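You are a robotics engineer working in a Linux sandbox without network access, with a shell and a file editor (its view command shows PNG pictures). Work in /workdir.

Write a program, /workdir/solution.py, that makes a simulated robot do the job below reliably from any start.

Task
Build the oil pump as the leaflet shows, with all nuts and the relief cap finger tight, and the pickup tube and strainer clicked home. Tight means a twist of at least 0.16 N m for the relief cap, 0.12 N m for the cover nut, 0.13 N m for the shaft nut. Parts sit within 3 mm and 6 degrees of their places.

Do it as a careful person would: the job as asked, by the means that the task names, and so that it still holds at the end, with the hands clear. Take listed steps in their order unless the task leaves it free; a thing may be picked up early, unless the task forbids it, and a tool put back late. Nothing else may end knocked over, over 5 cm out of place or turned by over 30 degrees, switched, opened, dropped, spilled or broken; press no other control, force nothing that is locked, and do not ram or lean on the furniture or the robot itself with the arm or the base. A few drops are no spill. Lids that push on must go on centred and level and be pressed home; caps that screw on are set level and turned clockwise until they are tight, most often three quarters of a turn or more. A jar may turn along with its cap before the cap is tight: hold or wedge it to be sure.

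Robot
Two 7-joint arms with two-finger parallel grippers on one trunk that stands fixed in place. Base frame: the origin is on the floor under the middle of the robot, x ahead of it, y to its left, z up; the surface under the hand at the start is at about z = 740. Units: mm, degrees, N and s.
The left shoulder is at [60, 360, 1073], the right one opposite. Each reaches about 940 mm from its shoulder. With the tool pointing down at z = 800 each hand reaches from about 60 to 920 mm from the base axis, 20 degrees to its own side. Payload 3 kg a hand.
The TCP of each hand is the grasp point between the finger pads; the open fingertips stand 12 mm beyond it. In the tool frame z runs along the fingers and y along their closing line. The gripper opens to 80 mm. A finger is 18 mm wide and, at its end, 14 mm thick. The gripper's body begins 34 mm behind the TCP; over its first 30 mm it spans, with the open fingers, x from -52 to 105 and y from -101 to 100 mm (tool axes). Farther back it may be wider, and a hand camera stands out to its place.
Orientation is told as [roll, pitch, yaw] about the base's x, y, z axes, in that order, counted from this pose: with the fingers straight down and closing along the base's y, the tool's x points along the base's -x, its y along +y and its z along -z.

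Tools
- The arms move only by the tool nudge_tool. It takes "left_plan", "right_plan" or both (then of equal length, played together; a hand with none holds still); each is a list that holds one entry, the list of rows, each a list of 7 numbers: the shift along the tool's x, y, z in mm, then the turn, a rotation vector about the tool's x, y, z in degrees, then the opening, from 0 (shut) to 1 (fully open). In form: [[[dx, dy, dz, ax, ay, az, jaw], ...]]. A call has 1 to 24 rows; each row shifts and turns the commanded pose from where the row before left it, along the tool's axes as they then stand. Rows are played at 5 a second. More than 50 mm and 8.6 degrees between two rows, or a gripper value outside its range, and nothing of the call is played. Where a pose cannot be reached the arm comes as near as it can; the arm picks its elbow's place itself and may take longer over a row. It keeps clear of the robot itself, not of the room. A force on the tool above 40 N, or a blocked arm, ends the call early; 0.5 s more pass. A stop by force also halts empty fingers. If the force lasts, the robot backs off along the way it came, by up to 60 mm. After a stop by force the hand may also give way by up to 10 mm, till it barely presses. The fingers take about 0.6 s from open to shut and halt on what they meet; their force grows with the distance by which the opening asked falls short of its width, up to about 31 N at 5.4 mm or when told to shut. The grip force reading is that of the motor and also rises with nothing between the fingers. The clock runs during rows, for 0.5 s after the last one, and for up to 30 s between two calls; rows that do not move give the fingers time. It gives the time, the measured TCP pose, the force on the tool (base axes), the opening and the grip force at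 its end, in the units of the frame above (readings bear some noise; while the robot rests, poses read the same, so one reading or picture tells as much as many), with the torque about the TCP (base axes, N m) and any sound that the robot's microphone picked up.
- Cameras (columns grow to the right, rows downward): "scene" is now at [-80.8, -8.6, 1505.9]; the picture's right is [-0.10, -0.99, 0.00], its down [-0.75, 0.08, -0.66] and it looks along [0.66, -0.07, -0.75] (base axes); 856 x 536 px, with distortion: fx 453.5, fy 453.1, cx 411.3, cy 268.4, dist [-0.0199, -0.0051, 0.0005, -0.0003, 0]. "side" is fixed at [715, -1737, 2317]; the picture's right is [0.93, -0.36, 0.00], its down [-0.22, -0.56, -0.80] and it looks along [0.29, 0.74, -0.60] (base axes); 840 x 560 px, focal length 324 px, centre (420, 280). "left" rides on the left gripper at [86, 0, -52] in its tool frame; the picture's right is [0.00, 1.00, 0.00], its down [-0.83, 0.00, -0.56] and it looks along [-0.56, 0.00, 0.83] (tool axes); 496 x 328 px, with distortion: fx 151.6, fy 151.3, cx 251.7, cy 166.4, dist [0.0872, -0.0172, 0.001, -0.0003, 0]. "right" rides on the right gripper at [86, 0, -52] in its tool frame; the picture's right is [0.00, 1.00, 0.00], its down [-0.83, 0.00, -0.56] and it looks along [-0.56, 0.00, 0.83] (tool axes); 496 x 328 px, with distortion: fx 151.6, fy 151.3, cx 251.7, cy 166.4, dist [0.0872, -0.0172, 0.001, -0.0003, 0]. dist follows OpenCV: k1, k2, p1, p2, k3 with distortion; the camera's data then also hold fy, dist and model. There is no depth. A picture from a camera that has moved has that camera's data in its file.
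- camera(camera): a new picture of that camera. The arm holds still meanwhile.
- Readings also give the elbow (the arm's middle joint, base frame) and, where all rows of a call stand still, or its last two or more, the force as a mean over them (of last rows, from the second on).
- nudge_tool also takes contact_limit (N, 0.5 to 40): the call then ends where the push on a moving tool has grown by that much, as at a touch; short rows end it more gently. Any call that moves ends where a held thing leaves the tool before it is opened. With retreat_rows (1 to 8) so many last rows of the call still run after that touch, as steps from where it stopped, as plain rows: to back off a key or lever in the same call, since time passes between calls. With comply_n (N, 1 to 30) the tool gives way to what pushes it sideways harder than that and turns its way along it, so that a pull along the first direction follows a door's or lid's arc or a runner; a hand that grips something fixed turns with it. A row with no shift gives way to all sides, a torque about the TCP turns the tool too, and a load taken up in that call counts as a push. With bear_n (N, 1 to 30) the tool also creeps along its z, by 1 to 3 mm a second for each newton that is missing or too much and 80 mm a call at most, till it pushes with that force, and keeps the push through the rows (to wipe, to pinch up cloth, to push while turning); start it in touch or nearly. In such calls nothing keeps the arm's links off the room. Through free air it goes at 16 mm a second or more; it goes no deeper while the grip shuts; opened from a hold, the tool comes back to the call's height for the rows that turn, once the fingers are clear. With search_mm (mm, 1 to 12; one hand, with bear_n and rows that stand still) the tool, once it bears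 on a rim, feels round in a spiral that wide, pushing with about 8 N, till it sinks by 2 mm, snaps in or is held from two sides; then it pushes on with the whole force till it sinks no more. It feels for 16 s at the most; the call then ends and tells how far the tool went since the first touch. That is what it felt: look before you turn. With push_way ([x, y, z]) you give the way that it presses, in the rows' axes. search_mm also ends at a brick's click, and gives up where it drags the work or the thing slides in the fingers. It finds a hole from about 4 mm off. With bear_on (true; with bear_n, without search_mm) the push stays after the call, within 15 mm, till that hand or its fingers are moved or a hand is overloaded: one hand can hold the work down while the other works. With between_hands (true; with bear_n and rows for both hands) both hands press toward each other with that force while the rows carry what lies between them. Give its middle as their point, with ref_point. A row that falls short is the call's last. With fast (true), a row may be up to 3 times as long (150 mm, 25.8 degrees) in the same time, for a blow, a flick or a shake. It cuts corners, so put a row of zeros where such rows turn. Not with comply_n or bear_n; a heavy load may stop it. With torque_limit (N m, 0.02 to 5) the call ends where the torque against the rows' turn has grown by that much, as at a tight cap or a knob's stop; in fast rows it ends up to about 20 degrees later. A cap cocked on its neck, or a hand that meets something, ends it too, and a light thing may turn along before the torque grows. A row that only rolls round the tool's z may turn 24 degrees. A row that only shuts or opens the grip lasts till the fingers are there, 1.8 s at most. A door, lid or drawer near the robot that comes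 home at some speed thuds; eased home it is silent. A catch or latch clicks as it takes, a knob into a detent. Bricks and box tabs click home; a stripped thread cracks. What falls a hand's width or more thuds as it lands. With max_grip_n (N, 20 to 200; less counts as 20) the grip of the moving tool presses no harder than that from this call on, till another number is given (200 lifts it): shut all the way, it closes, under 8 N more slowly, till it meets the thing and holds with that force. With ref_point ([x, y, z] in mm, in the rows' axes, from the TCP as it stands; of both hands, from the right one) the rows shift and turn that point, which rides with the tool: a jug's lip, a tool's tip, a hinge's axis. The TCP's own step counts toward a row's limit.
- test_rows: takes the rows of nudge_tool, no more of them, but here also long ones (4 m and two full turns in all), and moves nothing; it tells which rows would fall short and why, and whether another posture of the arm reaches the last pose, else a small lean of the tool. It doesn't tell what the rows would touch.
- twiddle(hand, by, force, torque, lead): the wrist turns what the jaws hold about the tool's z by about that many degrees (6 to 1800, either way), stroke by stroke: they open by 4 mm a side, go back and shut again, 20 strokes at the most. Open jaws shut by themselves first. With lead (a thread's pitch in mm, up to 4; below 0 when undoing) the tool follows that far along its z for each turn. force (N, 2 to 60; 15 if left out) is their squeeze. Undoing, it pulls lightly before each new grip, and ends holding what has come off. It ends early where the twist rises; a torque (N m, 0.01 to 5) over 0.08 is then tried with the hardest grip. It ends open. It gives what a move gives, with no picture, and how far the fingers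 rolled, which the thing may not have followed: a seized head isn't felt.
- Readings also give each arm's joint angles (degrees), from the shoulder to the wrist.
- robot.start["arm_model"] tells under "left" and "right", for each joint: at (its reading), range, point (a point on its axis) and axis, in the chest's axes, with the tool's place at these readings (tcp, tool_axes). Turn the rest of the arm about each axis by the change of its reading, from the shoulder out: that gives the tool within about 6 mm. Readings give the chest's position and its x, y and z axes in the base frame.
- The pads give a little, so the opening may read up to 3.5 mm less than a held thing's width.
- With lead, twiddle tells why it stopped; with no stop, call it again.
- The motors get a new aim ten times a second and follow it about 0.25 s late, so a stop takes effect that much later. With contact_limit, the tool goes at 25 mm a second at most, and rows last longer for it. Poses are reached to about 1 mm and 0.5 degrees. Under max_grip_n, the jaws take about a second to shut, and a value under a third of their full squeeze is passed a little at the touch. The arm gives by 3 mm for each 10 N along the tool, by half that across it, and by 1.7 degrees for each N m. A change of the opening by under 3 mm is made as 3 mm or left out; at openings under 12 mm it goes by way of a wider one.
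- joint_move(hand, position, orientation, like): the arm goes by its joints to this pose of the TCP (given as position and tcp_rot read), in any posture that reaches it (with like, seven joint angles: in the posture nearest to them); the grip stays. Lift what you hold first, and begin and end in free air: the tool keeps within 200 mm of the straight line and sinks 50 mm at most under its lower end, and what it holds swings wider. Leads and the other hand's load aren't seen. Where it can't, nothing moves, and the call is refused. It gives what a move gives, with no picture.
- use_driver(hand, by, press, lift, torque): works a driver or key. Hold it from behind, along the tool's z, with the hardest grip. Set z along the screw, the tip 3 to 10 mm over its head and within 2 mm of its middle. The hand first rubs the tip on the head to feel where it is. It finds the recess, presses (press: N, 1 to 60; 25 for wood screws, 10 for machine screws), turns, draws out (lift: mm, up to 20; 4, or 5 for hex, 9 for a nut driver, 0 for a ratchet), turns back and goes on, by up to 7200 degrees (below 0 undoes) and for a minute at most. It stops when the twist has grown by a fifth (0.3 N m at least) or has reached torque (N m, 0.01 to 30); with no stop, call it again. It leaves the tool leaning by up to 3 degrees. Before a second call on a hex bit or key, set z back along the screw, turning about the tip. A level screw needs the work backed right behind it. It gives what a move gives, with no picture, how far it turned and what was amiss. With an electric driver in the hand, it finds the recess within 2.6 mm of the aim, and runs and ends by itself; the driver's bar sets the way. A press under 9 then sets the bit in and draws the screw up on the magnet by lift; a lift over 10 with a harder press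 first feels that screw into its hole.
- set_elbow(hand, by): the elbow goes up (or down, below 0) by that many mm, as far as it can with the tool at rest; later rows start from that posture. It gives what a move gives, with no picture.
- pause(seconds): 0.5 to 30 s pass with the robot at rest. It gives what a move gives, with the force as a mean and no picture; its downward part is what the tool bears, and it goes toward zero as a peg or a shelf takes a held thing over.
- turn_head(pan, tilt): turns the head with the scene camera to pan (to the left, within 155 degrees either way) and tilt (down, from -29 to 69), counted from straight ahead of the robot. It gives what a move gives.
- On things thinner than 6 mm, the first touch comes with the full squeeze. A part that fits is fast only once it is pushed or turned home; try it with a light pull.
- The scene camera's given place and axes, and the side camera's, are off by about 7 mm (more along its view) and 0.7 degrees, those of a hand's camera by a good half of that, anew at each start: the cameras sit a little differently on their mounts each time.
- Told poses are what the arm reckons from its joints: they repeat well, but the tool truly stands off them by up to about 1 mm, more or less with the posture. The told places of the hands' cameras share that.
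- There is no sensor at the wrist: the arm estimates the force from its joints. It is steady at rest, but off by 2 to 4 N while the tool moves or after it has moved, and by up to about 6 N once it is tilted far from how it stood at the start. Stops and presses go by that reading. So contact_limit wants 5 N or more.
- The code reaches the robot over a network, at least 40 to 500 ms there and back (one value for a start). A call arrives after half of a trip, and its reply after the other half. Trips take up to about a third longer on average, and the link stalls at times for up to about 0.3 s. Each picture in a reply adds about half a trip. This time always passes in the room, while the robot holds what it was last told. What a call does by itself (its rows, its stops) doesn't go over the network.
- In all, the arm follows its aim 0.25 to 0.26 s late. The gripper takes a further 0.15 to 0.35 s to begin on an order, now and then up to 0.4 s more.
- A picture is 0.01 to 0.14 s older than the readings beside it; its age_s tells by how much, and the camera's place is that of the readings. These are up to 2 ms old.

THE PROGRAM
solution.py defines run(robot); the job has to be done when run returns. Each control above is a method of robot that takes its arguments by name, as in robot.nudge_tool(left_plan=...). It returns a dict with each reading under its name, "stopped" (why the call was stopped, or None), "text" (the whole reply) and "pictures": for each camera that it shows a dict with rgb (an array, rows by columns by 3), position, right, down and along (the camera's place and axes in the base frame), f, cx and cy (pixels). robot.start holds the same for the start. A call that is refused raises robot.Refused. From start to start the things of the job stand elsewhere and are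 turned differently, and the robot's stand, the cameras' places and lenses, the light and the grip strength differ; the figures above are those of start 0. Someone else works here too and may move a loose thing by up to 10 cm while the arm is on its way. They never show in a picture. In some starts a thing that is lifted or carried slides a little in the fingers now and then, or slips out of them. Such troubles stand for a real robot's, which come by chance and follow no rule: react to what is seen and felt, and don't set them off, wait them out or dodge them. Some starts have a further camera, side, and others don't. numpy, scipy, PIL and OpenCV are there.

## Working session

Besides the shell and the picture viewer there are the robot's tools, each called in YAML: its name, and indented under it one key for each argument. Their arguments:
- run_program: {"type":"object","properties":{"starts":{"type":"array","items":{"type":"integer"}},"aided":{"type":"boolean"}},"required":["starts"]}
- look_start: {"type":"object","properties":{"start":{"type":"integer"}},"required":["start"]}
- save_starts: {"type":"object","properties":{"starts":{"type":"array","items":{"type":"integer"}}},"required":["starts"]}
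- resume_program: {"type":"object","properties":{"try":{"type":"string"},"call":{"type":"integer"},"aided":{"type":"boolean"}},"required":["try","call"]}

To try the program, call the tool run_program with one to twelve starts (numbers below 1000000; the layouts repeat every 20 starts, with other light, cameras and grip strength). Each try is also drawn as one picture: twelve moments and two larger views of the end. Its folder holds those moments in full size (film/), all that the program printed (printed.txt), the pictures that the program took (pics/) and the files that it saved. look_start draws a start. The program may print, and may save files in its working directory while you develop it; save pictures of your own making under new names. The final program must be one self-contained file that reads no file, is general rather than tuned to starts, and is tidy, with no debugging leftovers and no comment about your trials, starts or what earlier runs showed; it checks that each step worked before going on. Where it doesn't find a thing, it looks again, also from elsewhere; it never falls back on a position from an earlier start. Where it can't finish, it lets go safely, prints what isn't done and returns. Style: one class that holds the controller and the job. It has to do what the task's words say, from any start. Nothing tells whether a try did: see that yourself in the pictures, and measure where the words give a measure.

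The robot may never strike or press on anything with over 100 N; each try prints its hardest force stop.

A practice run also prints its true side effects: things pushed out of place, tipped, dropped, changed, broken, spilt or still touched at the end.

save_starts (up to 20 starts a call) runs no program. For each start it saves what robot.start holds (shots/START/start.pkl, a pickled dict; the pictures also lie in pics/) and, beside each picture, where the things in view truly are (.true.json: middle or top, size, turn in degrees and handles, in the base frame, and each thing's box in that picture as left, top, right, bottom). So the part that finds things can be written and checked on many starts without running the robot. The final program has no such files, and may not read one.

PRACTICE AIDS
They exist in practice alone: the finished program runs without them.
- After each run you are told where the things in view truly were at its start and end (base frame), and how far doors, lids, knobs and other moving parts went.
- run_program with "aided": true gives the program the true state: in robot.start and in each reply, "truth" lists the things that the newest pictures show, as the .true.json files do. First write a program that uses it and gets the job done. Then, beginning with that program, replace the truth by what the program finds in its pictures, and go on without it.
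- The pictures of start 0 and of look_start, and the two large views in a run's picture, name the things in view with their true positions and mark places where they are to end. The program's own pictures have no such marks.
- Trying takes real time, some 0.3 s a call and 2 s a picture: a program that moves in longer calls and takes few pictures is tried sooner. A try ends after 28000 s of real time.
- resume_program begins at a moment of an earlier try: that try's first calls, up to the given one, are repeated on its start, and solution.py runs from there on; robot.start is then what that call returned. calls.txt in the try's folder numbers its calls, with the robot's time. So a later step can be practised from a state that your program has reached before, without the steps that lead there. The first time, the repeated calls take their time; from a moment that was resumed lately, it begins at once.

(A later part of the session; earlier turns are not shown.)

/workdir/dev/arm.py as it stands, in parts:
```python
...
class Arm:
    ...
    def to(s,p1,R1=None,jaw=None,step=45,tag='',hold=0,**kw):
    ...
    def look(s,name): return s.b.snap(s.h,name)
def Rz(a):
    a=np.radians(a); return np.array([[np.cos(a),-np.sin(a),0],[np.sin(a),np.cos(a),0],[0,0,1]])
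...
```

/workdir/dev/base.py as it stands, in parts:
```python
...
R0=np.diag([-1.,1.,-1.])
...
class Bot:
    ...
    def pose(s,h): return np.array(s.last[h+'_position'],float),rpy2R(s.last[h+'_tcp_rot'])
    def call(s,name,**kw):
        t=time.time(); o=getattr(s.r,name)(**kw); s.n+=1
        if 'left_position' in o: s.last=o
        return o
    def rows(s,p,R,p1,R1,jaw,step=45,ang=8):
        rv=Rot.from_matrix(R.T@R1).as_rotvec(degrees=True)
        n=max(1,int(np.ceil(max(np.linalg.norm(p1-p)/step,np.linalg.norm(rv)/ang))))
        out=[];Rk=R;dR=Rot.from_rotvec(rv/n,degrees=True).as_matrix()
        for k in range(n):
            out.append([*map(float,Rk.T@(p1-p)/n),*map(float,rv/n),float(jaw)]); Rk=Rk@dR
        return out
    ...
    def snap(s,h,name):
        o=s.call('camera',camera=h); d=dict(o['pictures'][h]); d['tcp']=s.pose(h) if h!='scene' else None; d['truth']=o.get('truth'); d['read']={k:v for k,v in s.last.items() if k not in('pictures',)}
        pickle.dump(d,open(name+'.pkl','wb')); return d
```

```bash
cd /workdir; cat > dev/c1.py <<'E'
def both(b,PL,PR):
    rl=b.rows(*b.pose('left'),np.array(PL,float),R0,1.); rr=b.rows(*b.pose('right'),np.array(PR,float),R0,1.)
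    n=max(len(rl),len(rr)); z=[0,0,0,0,0,0,1.]
    b.call('nudge_tool',left_plan=[rl+[z]*(n-len(rl))],right_plan=[rr+[z]*(n-len(rr))])
def run(robot):
    t0=time.time()
    b=Bot(robot); T=[t for t in robot.start['truth'] if t['name']=='oil pump body'][0]
    pickle.dump(robot.start,open('start.pkl','wb'))
    both(b,[450,420,1000],[450,-420,1000])
    k=0
    for i,(yl,yr) in enumerate([(400,-120),(160,-340),(-80,-560)]):
        for x in ([350,520,690] if i%2==0 else [690,520,350]):
            both(b,[x,yl,930],[x,yr,930]); b.snap('left',f'sl{k}'); b.snap('right',f'sr{k}'); k+=1
    both(b,[300,520,1000],[300,-520,1000]); b.snap('scene','sc0')
    c=np.array(T['centre'][:2])-Rz(T['yaw'])[:2,:2]@[23.4,0]
    for h,sg in(('left',1),('right',-1)):
        A=Arm(b,h); sh=np.array([60,360*sg]); az=np.degrees(np.arctan2(*(c-sh)[::-1]))
        for k,(dy,z,off) in enumerate([(0,930,0),(80,860,30),(-80,860,30),(0,860,90)]):
            y=az+dy; p=c+Rz(y)[:2,:2]@[86-off,0]; r=np.hypot(*(p-sh))
            if r>780: p=sh+(p-sh)*780/r
            if k==0: A.to([*p,960],y)
            A.to([*p,z],y); A.look(f'c{h[0]}{k}')
        A.z(960); A.to([300,520*sg,1000],0)
    print('real',time.time()-t0,'clock',b.last['clock'],t0)
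E
cat dev/base.py dev/arm.py dev/c1.py > solution.py
```

```text
(no output)
```

run_program:
  starts: [20,21,22,23,24,25,26,27,28,29]
  aided: true

```text
start 20: the program ran to its end; ended at 74 s after 52 calls; force stops 0; side effects: none; picture: runs/020_start20/film.png
truly, at the start (base frame, mm): oil pump body middle [644.0, -20.0, 772.0], turned -3.0 degrees; dowel middle [624.0, 322.0, 765.0], turned -90.0 degrees; dowel middle [624.0, 272.0, 765.0], turned -90.0 degrees; long-shaft gear middle [680.0, 83.0, 790.0], turned 29.0 degrees; short-shaft gear middle [807.0, 189.0, 773.0], turned 51.0 degrees; relief plunger middle [594.0, 75.0, 753.0], turned -53.0 degrees; relief spring middle [533.0, 302.0, 758.0], turned 26.0 degrees; pump cover middle [629.0, -357.0, 752.0], turned 2.0 degrees; flanged bush middle [534.0, 242.0, 752.0], turned -78.0 degrees; flanged bush middle [495.0, 15.0, 752.0], turned 108.0 degrees; drive gear middle [705.0, -209.0, 750.0], turned -137.0 degrees; relief cap middle [545.0, 399.0, 755.0], turned -17.0 degrees; cover nut middle [500.0, -319.0, 745.0], turned 27.0 degrees; cover nut middle [427.0, -238.0, 745.0], turned 17.0 degrees; cover nut middle [579.0, -154.0, 745.0], turned 108.0 degrees; cover nut middle [730.0, -409.0, 745.0], turned -167.0 degrees
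truly, at the end (base frame, mm): oil pump body middle [644.0, -20.0, 772.0], turned -3.0 degrees; dowel middle [624.0, 322.0, 765.0], turned -90.0 degrees; dowel middle [624.0, 272.0, 765.0], turned -90.0 degrees; long-shaft gear middle [680.0, 83.0, 790.0], turned 29.0 degrees; short-shaft gear middle [807.0, 189.0, 773.0], turned 51.0 degrees; relief plunger middle [594.0, 75.0, 753.0], turned -53.0 degrees; relief spring middle [533.0, 302.0, 758.0], turned 26.0 degrees; pump cover middle [629.0, -357.0, 752.0], turned 2.0 degrees; flanged bush middle [534.0, 242.0, 752.0], turned -78.0 degrees; flanged bush middle [495.0, 15.0, 752.0], turned 108.0 degrees; drive gear middle [705.0, -209.0, 750.0], turned -137.0 degrees; relief cap middle [545.0, 399.0, 755.0], turned -17.0 degrees; cover nut middle [500.0, -319.0, 745.0], turned 27.0 degrees; cover nut middle [427.0, -238.0, 745.0], turned 17.0 degrees; cover nut middle [579.0, -154.0, 745.0], turned 108.0 degrees; cover nut middle [730.0, -409.0, 745.0], turned -167.0 degrees
real 30.0699565410614 clock 73.5 1798120200.7777607

start 21: the program ran to its end; ended at 98 s after 52 calls; force stops 0; side effects: none; picture: runs/020_start21/film.png
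truly, at the start (base frame, mm): oil pump body middle [600.0, -132.0, 772.0], turned 2.0 degrees; dowel middle [530.0, 210.0, 765.0], turned -97.0 degrees; dowel middle [524.0, 161.0, 765.0], turned -97.0 degrees; long-shaft gear middle [668.0, 272.0, 790.0], turned -14.0 degrees; short-shaft gear middle [672.0, 62.0, 759.0], turned 82.0 degrees; relief plunger middle [700.0, 145.0, 753.0], turned -111.0 degrees; relief spring middle [497.0, -11.0, 758.0], turned 120.0 degrees; pump cover middle [645.0, -407.0, 752.0], turned -175.0 degrees; flanged bush middle [426.0, 211.0, 752.0], turned 115.0 degrees; flanged bush middle [748.0, -119.0, 752.0], turned 40.0 degrees; drive gear middle [427.0, -111.0, 750.0], turned -23.0 degrees; relief cap middle [427.0, 71.0, 755.0], turned -34.0 degrees; cover nut middle [553.0, -253.0, 745.0], turned -34.0 degrees; cover nut middle [524.0, -333.0, 745.0], turned 11.0 degrees; cover nut middle [411.0, -205.0, 745.0], turned -146.0 degrees; cover nut middle [517.0, -380.0, 745.0], turned -75.0 degrees
truly, at the end (base frame, mm): oil pump body middle [600.0, -132.0, 772.0], turned 2.0 degrees; dowel middle [530.0, 210.0, 765.0], turned -97.0 degrees; dowel middle [524.0, 161.0, 765.0], turned -97.0 degrees; long-shaft gear middle [668.0, 272.0, 790.0], turned -14.0 degrees; short-shaft gear middle [672.0, 62.0, 759.0], turned 82.0 degrees; relief plunger middle [700.0, 145.0, 753.0], turned -111.0 degrees; relief spring middle [497.0, -11.0, 758.0], turned 120.0 degrees; pump cover middle [645.0, -407.0, 752.0], turned -175.0 degrees; flanged bush middle [426.0, 211.0, 752.0], turned 115.0 degrees; flanged bush middle [748.0, -119.0, 752.0], turned 40.0 degrees; drive gear middle [427.0, -111.0, 750.0], turned -23.0 degrees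; relief cap middle [427.0, 71.0, 755.0], turned -34.0 degrees; cover nut middle [553.0, -253.0, 745.0], turned -34.0 degrees; cover nut middle [524.0, -333.0, 745.0], turned 11.0 degrees; cover nut middle [411.0, -205.0, 745.0], turned -146.0 degrees; cover nut middle [517.0, -380.0, 745.0], turned -75.0 degrees
real 38.278210163116455 clock 97.5 1798120180.1836917

start 22: the program ran to its end; ended at 76 s after 52 calls; force stops 0; side effects: none; picture: runs/020_start22/film.png
truly, at the start (base frame, mm): oil pump body middle [578.0, -57.0, 772.0], turned -92.0 degrees; dowel middle [480.0, 239.0, 765.0], turned -83.0 degrees; dowel middle [486.0, 189.0, 765.0], turned -83.0 degrees; long-shaft gear middle [370.0, 129.0, 790.0], turned 1.0 degrees; short-shaft gear middle [397.0, 205.0, 773.0], turned -147.0 degrees; relief plunger middle [341.0, 304.0, 753.0], turned 160.0 degrees; relief spring middle [310.0, 157.0, 758.0], turned -25.0 degrees; pump cover middle [594.0, -380.0, 752.0], turned 36.0 degrees; flanged bush middle [700.0, 288.0, 752.0], turned 92.0 degrees; flanged bush middle [636.0, 160.0, 752.0], turned -61.0 degrees; drive gear middle [503.0, -591.0, 750.0], turned 141.0 degrees; relief cap middle [289.0, 265.0, 755.0], turned 61.0 degrees; cover nut middle [433.0, -44.0, 745.0], turned 18.0 degrees; cover nut middle [340.0, -390.0, 745.0], turned -176.0 degrees; cover nut middle [316.0, -293.0, 745.0], turned 31.0 degrees; cover nut middle [285.0, -528.0, 745.0], turned -94.0 degrees
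truly, at the end (base frame, mm): oil pump body middle [578.0, -57.0, 772.0], turned -92.0 degrees; dowel middle [480.0, 239.0, 765.0], turned -83.0 degrees; dowel middle [486.0, 189.0, 765.0], turned -83.0 degrees; long-shaft gear middle [370.0, 129.0, 790.0], turned 1.0 degrees; short-shaft gear middle [397.0, 205.0, 773.0], turned -147.0 degrees; relief plunger middle [341.0, 304.0, 753.0], turned 160.0 degrees; relief spring middle [310.0, 157.0, 758.0], turned -25.0 degrees; pump cover middle [594.0, -380.0, 752.0], turned 36.0 degrees; flanged bush middle [700.0, 288.0, 752.0], turned 92.0 degrees; flanged bush middle [636.0, 160.0, 752.0], turned -61.0 degrees; drive gear middle [503.0, -591.0, 750.0], turned 141.0 degrees; relief cap middle [289.0, 265.0, 755.0], turned 61.0 degrees; cover nut middle [433.0, -44.0, 745.0], turned 18.0 degrees; cover nut middle [340.0, -390.0, 745.0], turned -176.0 degrees; cover nut middle [316.0, -293.0, 745.0], turned 31.0 degrees; cover nut middle [285.0, -528.0, 745.0], turned -94.0 degrees
real 31.29282307624817 clock 75.7 1798120199.8702893

start 23: the program ran to its end; ended at 75 s after 52 calls; force stops 0; side effects: none; picture: runs/020_start23/film.png
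truly, at the start (base frame, mm): oil pump body middle [565.0, -64.0, 772.0], turned -179.0 degrees; dowel middle [649.0, 303.0, 765.0], turned -87.0 degrees; dowel middle [652.0, 253.0, 765.0], turned -87.0 degrees; long-shaft gear middle [583.0, 68.0, 790.0], turned 115.0 degrees; short-shaft gear middle [493.0, 122.0, 773.0], turned -108.0 degrees; relief plunger middle [573.0, 135.0, 753.0], turned 139.0 degrees; relief spring middle [679.0, 29.0, 758.0], turned 111.0 degrees; pump cover middle [760.0, -169.0, 752.0], turned 99.0 degrees; flanged bush middle [526.0, 332.0, 752.0], turned -51.0 degrees; flanged bush middle [551.0, 398.0, 752.0], turned 34.0 degrees; drive gear middle [605.0, -192.0, 750.0], turned 54.0 degrees; relief cap middle [728.0, -13.0, 755.0], turned 107.0 degrees; cover nut middle [559.0, -315.0, 745.0], turned -145.0 degrees; cover nut middle [774.0, -291.0, 745.0], turned 150.0 degrees; cover nut middle [498.0, -276.0, 745.0], turned 41.0 degrees; cover nut middle [674.0, -281.0, 745.0], turned 138.0 degrees
truly, at the end (base frame, mm): oil pump body middle [565.0, -64.0, 772.0], turned -179.0 degrees; dowel middle [649.0, 303.0, 765.0], turned -87.0 degrees; dowel middle [652.0, 253.0, 765.0], turned -87.0 degrees; long-shaft gear middle [583.0, 68.0, 790.0], turned 115.0 degrees; short-shaft gear middle [493.0, 122.0, 773.0], turned -108.0 degrees; relief plunger middle [573.0, 135.0, 753.0], turned 139.0 degrees; relief spring middle [679.0, 29.0, 758.0], turned 111.0 degrees; pump cover middle [760.0, -169.0, 752.0], turned 99.0 degrees; flanged bush middle [526.0, 332.0, 752.0], turned -51.0 degrees; flanged bush middle [551.0, 398.0, 752.0], turned 34.0 degrees; drive gear middle [605.0, -192.0, 750.0], turned 54.0 degrees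; relief cap middle [728.0, -13.0, 755.0], turned 107.0 degrees; cover nut middle [559.0, -315.0, 745.0], turned -145.0 degrees; cover nut middle [774.0, -291.0, 745.0], turned 150.0 degrees; cover nut middle [498.0, -276.0, 745.0], turned 41.0 degrees; cover nut middle [674.0, -281.0, 745.0], turned 138.0 degrees
real 35.154876708984375 clock 75.4 1798120179.9915054

start 24: the program ran to its end; ended at 74 s after 52 calls; force stops 0; side effects: none; picture: runs/020_start24/film.png
truly, at the start (base frame, mm): oil pump body middle [627.0, -121.0, 772.0], turned 69.0 degrees; dowel middle [638.0, 255.0, 765.0], turned -90.0 degrees; dowel middle [638.0, 205.0, 765.0], turned -90.0 degrees; long-shaft gear middle [517.0, 61.0, 790.0], turned 3.0 degrees; short-shaft gear middle [461.0, 152.0, 773.0], turned -4.0 degrees; relief plunger middle [443.0, 76.0, 753.0], turned 82.0 degrees; relief spring middle [786.0, 238.0, 758.0], turned 156.0 degrees; pump cover middle [755.0, -377.0, 752.0], turned -9.0 degrees; flanged bush middle [532.0, 128.0, 752.0], turned -130.0 degrees; flanged bush middle [756.0, -2.0, 752.0], turned 84.0 degrees; drive gear middle [501.0, -293.0, 750.0], turned -61.0 degrees; relief cap middle [570.0, 297.0, 755.0], turned 103.0 degrees; cover nut middle [743.0, -237.0, 745.0], turned -83.0 degrees; cover nut middle [560.0, -441.0, 745.0], turned -131.0 degrees; cover nut middle [485.0, -66.0, 745.0], turned -54.0 degrees; cover nut middle [439.0, -79.0, 745.0], turned 38.0 degrees
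truly, at the end (base frame, mm): oil pump body middle [627.0, -121.0, 772.0], turned 69.0 degrees; dowel middle [638.0, 255.0, 765.0], turned -90.0 degrees; dowel middle [638.0, 205.0, 765.0], turned -90.0 degrees; long-shaft gear middle [517.0, 61.0, 790.0], turned 3.0 degrees; short-shaft gear middle [461.0, 152.0, 773.0], turned -4.0 degrees; relief plunger middle [443.0, 76.0, 753.0], turned 82.0 degrees; relief spring middle [786.0, 238.0, 758.0], turned 156.0 degrees; pump cover middle [755.0, -377.0, 752.0], turned -9.0 degrees; flanged bush middle [532.0, 128.0, 752.0], turned -130.0 degrees; flanged bush middle [756.0, -2.0, 752.0], turned 84.0 degrees; drive gear middle [501.0, -293.0, 750.0], turned -61.0 degrees; relief cap middle [570.0, 297.0, 755.0], turned 103.0 degrees; cover nut middle [743.0, -237.0, 745.0], turned -83.0 degrees; cover nut middle [560.0, -441.0, 745.0], turned -131.0 degrees; cover nut middle [485.0, -66.0, 745.0], turned -54.0 degrees; cover nut middle [439.0, -79.0, 745.0], turned 38.0 degrees
real 34.20938301086426 clock 73.5 1798120180.8672943

start 25: the program ran to its end; ended at 95 s after 52 calls; force stops 0; side effects: none; picture: runs/020_start25/film.png
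truly, at the start (base frame, mm): oil pump body middle [545.0, 28.0, 772.0], turned -170.0 degrees; dowel middle [631.0, 338.0, 765.0], turned -91.0 degrees; dowel middle [631.0, 288.0, 765.0], turned -91.0 degrees; long-shaft gear middle [494.0, 308.0, 790.0], turned 22.0 degrees; short-shaft gear middle [450.0, 189.0, 773.0], turned 57.0 degrees; relief plunger middle [697.0, 46.0, 753.0], turned 96.0 degrees; relief spring middle [412.0, -13.0, 758.0], turned -26.0 degrees; pump cover middle [737.0, -255.0, 752.0], turned -114.0 degrees; flanged bush middle [556.0, 145.0, 752.0], turned 86.0 degrees; flanged bush middle [536.0, 404.0, 752.0], turned 100.0 degrees; drive gear middle [728.0, -93.0, 750.0], turned 169.0 degrees; relief cap middle [513.0, -172.0, 755.0], turned -85.0 degrees; cover nut middle [589.0, -106.0, 745.0], turned 38.0 degrees; cover nut middle [541.0, -404.0, 745.0], turned -151.0 degrees; cover nut middle [612.0, -351.0, 745.0], turned 67.0 degrees; cover nut middle [470.0, -76.0, 745.0], turned -34.0 degrees
truly, at the end (base frame, mm): oil pump body middle [545.0, 28.0, 772.0], turned -170.0 degrees; dowel middle [631.0, 338.0, 765.0], turned -91.0 degrees; dowel middle [631.0, 288.0, 765.0], turned -91.0 degrees; long-shaft gear middle [494.0, 308.0, 790.0], turned 22.0 degrees; short-shaft gear middle [450.0, 189.0, 773.0], turned 57.0 degrees; relief plunger middle [697.0, 46.0, 753.0], turned 96.0 degrees; relief spring middle [412.0, -13.0, 758.0], turned -26.0 degrees; pump cover middle [737.0, -255.0, 752.0], turned -114.0 degrees; flanged bush middle [556.0, 145.0, 752.0], turned 86.0 degrees; flanged bush middle [536.0, 404.0, 752.0], turned 100.0 degrees; drive gear middle [728.0, -93.0, 750.0], turned 169.0 degrees; relief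 cap middle [513.0, -172.0, 755.0], turned -85.0 degrees; cover nut middle [589.0, -106.0, 745.0], turned 38.0 degrees; cover nut middle [541.0, -404.0, 745.0], turned -151.0 degrees; cover nut middle [612.0, -351.0, 745.0], turned 67.0 degrees; cover nut middle [470.0, -76.0, 745.0], turned -34.0 degrees
real 37.41077995300293 clock 94.8 1798120160.6893663

start 26: the program ran to its end; ended at 81 s after 52 calls; force stops 0; side effects: none; picture: runs/020_start26/film.png
truly, at the start (base frame, mm): oil pump body middle [614.0, -53.0, 772.0], turned -89.0 degrees; dowel middle [630.0, 322.0, 765.0], turned -96.0 degrees; dowel middle [624.0, 272.0, 765.0], turned -96.0 degrees; long-shaft gear middle [518.0, 166.0, 790.0], turned 126.0 degrees; short-shaft gear middle [738.0, -55.0, 773.0], turned -16.0 degrees; relief plunger middle [758.0, 133.0, 753.0], turned -24.0 degrees; relief spring middle [507.0, -126.0, 758.0], turned -81.0 degrees; pump cover middle [673.0, -298.0, 752.0], turned -178.0 degrees; flanged bush middle [467.0, 244.0, 752.0], turned 125.0 degrees; flanged bush middle [549.0, 78.0, 752.0], turned -138.0 degrees; drive gear middle [758.0, -163.0, 750.0], turned -63.0 degrees; relief cap middle [857.0, 294.0, 755.0], turned 128.0 degrees; cover nut middle [469.0, 28.0, 745.0], turned -40.0 degrees; cover nut middle [443.0, -22.0, 745.0], turned -133.0 degrees; cover nut middle [645.0, -469.0, 745.0], turned -164.0 degrees; cover nut middle [464.0, -182.0, 745.0], turned 132.0 degrees
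truly, at the end (base frame, mm): oil pump body middle [614.0, -53.0, 772.0], turned -89.0 degrees; dowel middle [630.0, 322.0, 765.0], turned -96.0 degrees; dowel middle [624.0, 272.0, 765.0], turned -96.0 degrees; long-shaft gear middle [518.0, 166.0, 790.0], turned 126.0 degrees; short-shaft gear middle [738.0, -55.0, 773.0], turned -16.0 degrees; relief plunger middle [758.0, 133.0, 753.0], turned -24.0 degrees; relief spring middle [507.0, -126.0, 758.0], turned -81.0 degrees; pump cover middle [673.0, -298.0, 752.0], turned -178.0 degrees; flanged bush middle [467.0, 244.0, 752.0], turned 125.0 degrees; flanged bush middle [549.0, 78.0, 752.0], turned -138.0 degrees; drive gear middle [758.0, -163.0, 750.0], turned -63.0 degrees; relief cap middle [857.0, 294.0, 755.0], turned 128.0 degrees; cover nut middle [469.0, 28.0, 745.0], turned -40.0 degrees; cover nut middle [443.0, -22.0, 745.0], turned -133.0 degrees; cover nut middle [645.0, -469.0, 745.0], turned -164.0 degrees; cover nut middle [464.0, -182.0, 745.0], turned 132.0 degrees
real 35.16678786277771 clock 81.3 1798120180.3702576

start 27: the program ran to its end; ended at 67 s after 52 calls; force stops 0; side effects: none; picture: runs/020_start27/film.png
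truly, at the start (base frame, mm): oil pump body middle [492.0, -110.0, 772.0], turned -90.0 degrees; dowel middle [589.0, 225.0, 765.0], turned -82.0 degrees; dowel middle [596.0, 176.0, 765.0], turned -82.0 degrees; long-shaft gear middle [439.0, 102.0, 790.0], turned -157.0 degrees; short-shaft gear middle [336.0, -38.0, 773.0], turned -5.0 degrees; relief plunger middle [598.0, -224.0, 753.0], turned 159.0 degrees; relief spring middle [600.0, -296.0, 758.0], turned -106.0 degrees; pump cover middle [417.0, -332.0, 752.0], turned -78.0 degrees; flanged bush middle [365.0, 19.0, 752.0], turned 108.0 degrees; flanged bush middle [483.0, 25.0, 752.0], turned 149.0 degrees; drive gear middle [634.0, -114.0, 750.0], turned 161.0 degrees; relief cap middle [377.0, -126.0, 755.0], turned -142.0 degrees; cover nut middle [542.0, -306.0, 745.0], turned -144.0 degrees; cover nut middle [384.0, -190.0, 745.0], turned 83.0 degrees; cover nut middle [530.0, -601.0, 745.0], turned -110.0 degrees; cover nut middle [533.0, -438.0, 745.0], turned 103.0 degrees
truly, at the end (base frame, mm): oil pump body middle [492.0, -110.0, 772.0], turned -90.0 degrees; dowel middle [589.0, 225.0, 765.0], turned -82.0 degrees; dowel middle [596.0, 176.0, 765.0], turned -82.0 degrees; long-shaft gear middle [439.0, 102.0, 790.0], turned -157.0 degrees; short-shaft gear middle [336.0, -38.0, 773.0], turned -5.0 degrees; relief plunger middle [598.0, -224.0, 753.0], turned 159.0 degrees; relief spring middle [600.0, -296.0, 758.0], turned -106.0 degrees; pump cover middle [417.0, -332.0, 752.0], turned -78.0 degrees; flanged bush middle [365.0, 19.0, 752.0], turned 108.0 degrees; flanged bush middle [483.0, 25.0, 752.0], turned 149.0 degrees; drive gear middle [634.0, -114.0, 750.0], turned 161.0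 degrees; relief cap middle [377.0, -126.0, 755.0], turned -142.0 degrees; cover nut middle [542.0, -306.0, 745.0], turned -144.0 degrees; cover nut middle [384.0, -190.0, 745.0], turned 83.0 degrees; cover nut middle [530.0, -601.0, 745.0], turned -110.0 degrees; cover nut middle [533.0, -438.0, 745.0], turned 103.0 degrees
real 30.432864665985107 clock 67.0 1798120160.8948302

start 28: the program ran to its end; ended at 76 s after 52 calls; force stops 0; side effects: none; picture: runs/020_start28/film.png
truly, at the start (base frame, mm): oil pump body middle [449.0, -90.0, 772.0], turned -3.0 degrees; dowel middle [488.0, 305.0, 765.0], turned -90.0 degrees; dowel middle [488.0, 255.0, 765.0], turned -90.0 degrees; long-shaft gear middle [516.0, 77.0, 790.0], turned -174.0 degrees; short-shaft gear middle [560.0, 392.0, 773.0], turned 156.0 degrees; relief plunger middle [649.0, 307.0, 753.0], turned 86.0 degrees; relief spring middle [365.0, 165.0, 758.0], turned -133.0 degrees; pump cover middle [553.0, -285.0, 752.0], turned -92.0 degrees; flanged bush middle [424.0, 374.0, 752.0], turned -175.0 degrees; flanged bush middle [365.0, 220.0, 752.0], turned 178.0 degrees; drive gear middle [367.0, -207.0, 750.0], turned -108.0 degrees; relief cap middle [352.0, 40.0, 755.0], turned -111.0 degrees; cover nut middle [447.0, 74.0, 745.0], turned 124.0 degrees; cover nut middle [305.0, -105.0, 745.0], turned 94.0 degrees; cover nut middle [653.0, -303.0, 745.0], turned 82.0 degrees; cover nut middle [446.0, -315.0, 745.0], turned 57.0 degrees
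truly, at the end (base frame, mm): oil pump body middle [449.0, -90.0, 772.0], turned -3.0 degrees; dowel middle [488.0, 305.0, 765.0], turned -90.0 degrees; dowel middle [488.0, 255.0, 765.0], turned -90.0 degrees; long-shaft gear middle [516.0, 77.0, 790.0], turned -174.0 degrees; short-shaft gear middle [560.0, 392.0, 773.0], turned 156.0 degrees; relief plunger middle [649.0, 307.0, 753.0], turned 86.0 degrees; relief spring middle [365.0, 165.0, 758.0], turned -133.0 degrees; pump cover middle [553.0, -285.0, 752.0], turned -92.0 degrees; flanged bush middle [424.0, 374.0, 752.0], turned -175.0 degrees; flanged bush middle [365.0, 220.0, 752.0], turned 178.0 degrees; drive gear middle [367.0, -207.0, 750.0], turned -108.0 degrees; relief cap middle [352.0, 40.0, 755.0], turned -111.0 degrees; cover nut middle [447.0, 74.0, 745.0], turned 124.0 degrees; cover nut middle [305.0, -105.0, 745.0], turned 94.0 degrees; cover nut middle [653.0, -303.0, 745.0], turned 82.0 degrees; cover nut middle [446.0, -315.0, 745.0], turned 57.0 degrees
real 31.28712821006775 clock 75.9 1798120160.7389336

start 29: the program ran to its end; ended at 84 s after 52 calls; force stops 0; side effects: none; picture: runs/020_start29/film.png
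truly, at the start (base frame, mm): oil pump body middle [487.0, -118.0, 772.0], turned -154.0 degrees; dowel middle [523.0, 366.0, 765.0], turned -88.0 degrees; dowel middle [524.0, 316.0, 765.0], turned -88.0 degrees; long-shaft gear middle [727.0, 264.0, 790.0], turned -87.0 degrees; short-shaft gear middle [677.0, 3.0, 773.0], turned 57.0 degrees; relief plunger middle [853.0, 304.0, 753.0], turned 55.0 degrees; relief spring middle [507.0, 102.0, 758.0], turned -82.0 degrees; pump cover middle [674.0, -305.0, 752.0], turned 87.0 degrees; flanged bush middle [419.0, 246.0, 752.0], turned -46.0 degrees; flanged bush middle [557.0, 15.0, 752.0], turned 169.0 degrees; drive gear middle [436.0, 63.0, 750.0], turned -118.0 degrees; relief cap middle [742.0, 129.0, 755.0], turned 132.0 degrees; cover nut middle [748.0, -111.0, 745.0], turned 59.0 degrees; cover nut middle [410.0, -358.0, 745.0], turned 60.0 degrees; cover nut middle [510.0, -279.0, 745.0], turned -145.0 degrees; cover nut middle [643.0, -149.0, 745.0], turned -180.0 degrees
truly, at the end (base frame, mm): oil pump body middle [487.0, -118.0, 772.0], turned -154.0 degrees; dowel middle [523.0, 366.0, 765.0], turned -88.0 degrees; dowel middle [524.0, 316.0, 765.0], turned -88.0 degrees; long-shaft gear middle [727.0, 264.0, 790.0], turned -87.0 degrees; short-shaft gear middle [677.0, 3.0, 773.0], turned 57.0 degrees; relief plunger middle [853.0, 304.0, 753.0], turned 55.0 degrees; relief spring middle [507.0, 102.0, 758.0], turned -82.0 degrees; pump cover middle [674.0, -305.0, 752.0], turned 87.0 degrees; flanged bush middle [419.0, 246.0, 752.0], turned -46.0 degrees; flanged bush middle [557.0, 15.0, 752.0], turned 169.0 degrees; drive gear middle [436.0, 63.0, 750.0], turned -118.0 degrees; relief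 cap middle [742.0, 129.0, 755.0], turned 132.0 degrees; cover nut middle [748.0, -111.0, 745.0], turned 59.0 degrees; cover nut middle [410.0, -358.0, 745.0], turned 60.0 degrees; cover nut middle [510.0, -279.0, 745.0], turned -145.0 degrees; cover nut middle [643.0, -149.0, 745.0], turned -180.0 degrees
real 35.37719368934631 clock 83.8 1798120160.6703677
```

```bash
cd /workdir; tail -qn1 runs/0[23]*_start2*/printed.txt
```

```text
real 30.0699565410614 clock 73.5 1798120200.7777607
real 38.278210163116455 clock 97.5 1798120180.1836917
real 31.29282307624817 clock 75.7 1798120199.8702893
real 35.154876708984375 clock 75.4 1798120179.9915054
real 34.20938301086426 clock 73.5 1798120180.8672943
real 37.41077995300293 clock 94.8 1798120160.6893663
real 35.16678786277771 clock 81.3 1798120180.3702576
real 30.432864665985107 clock 67.0 1798120160.8948302
real 31.28712821006775 clock 75.9 1798120160.7389336
real 35.37719368934631 clock 83.8 1798120160.6703677
```

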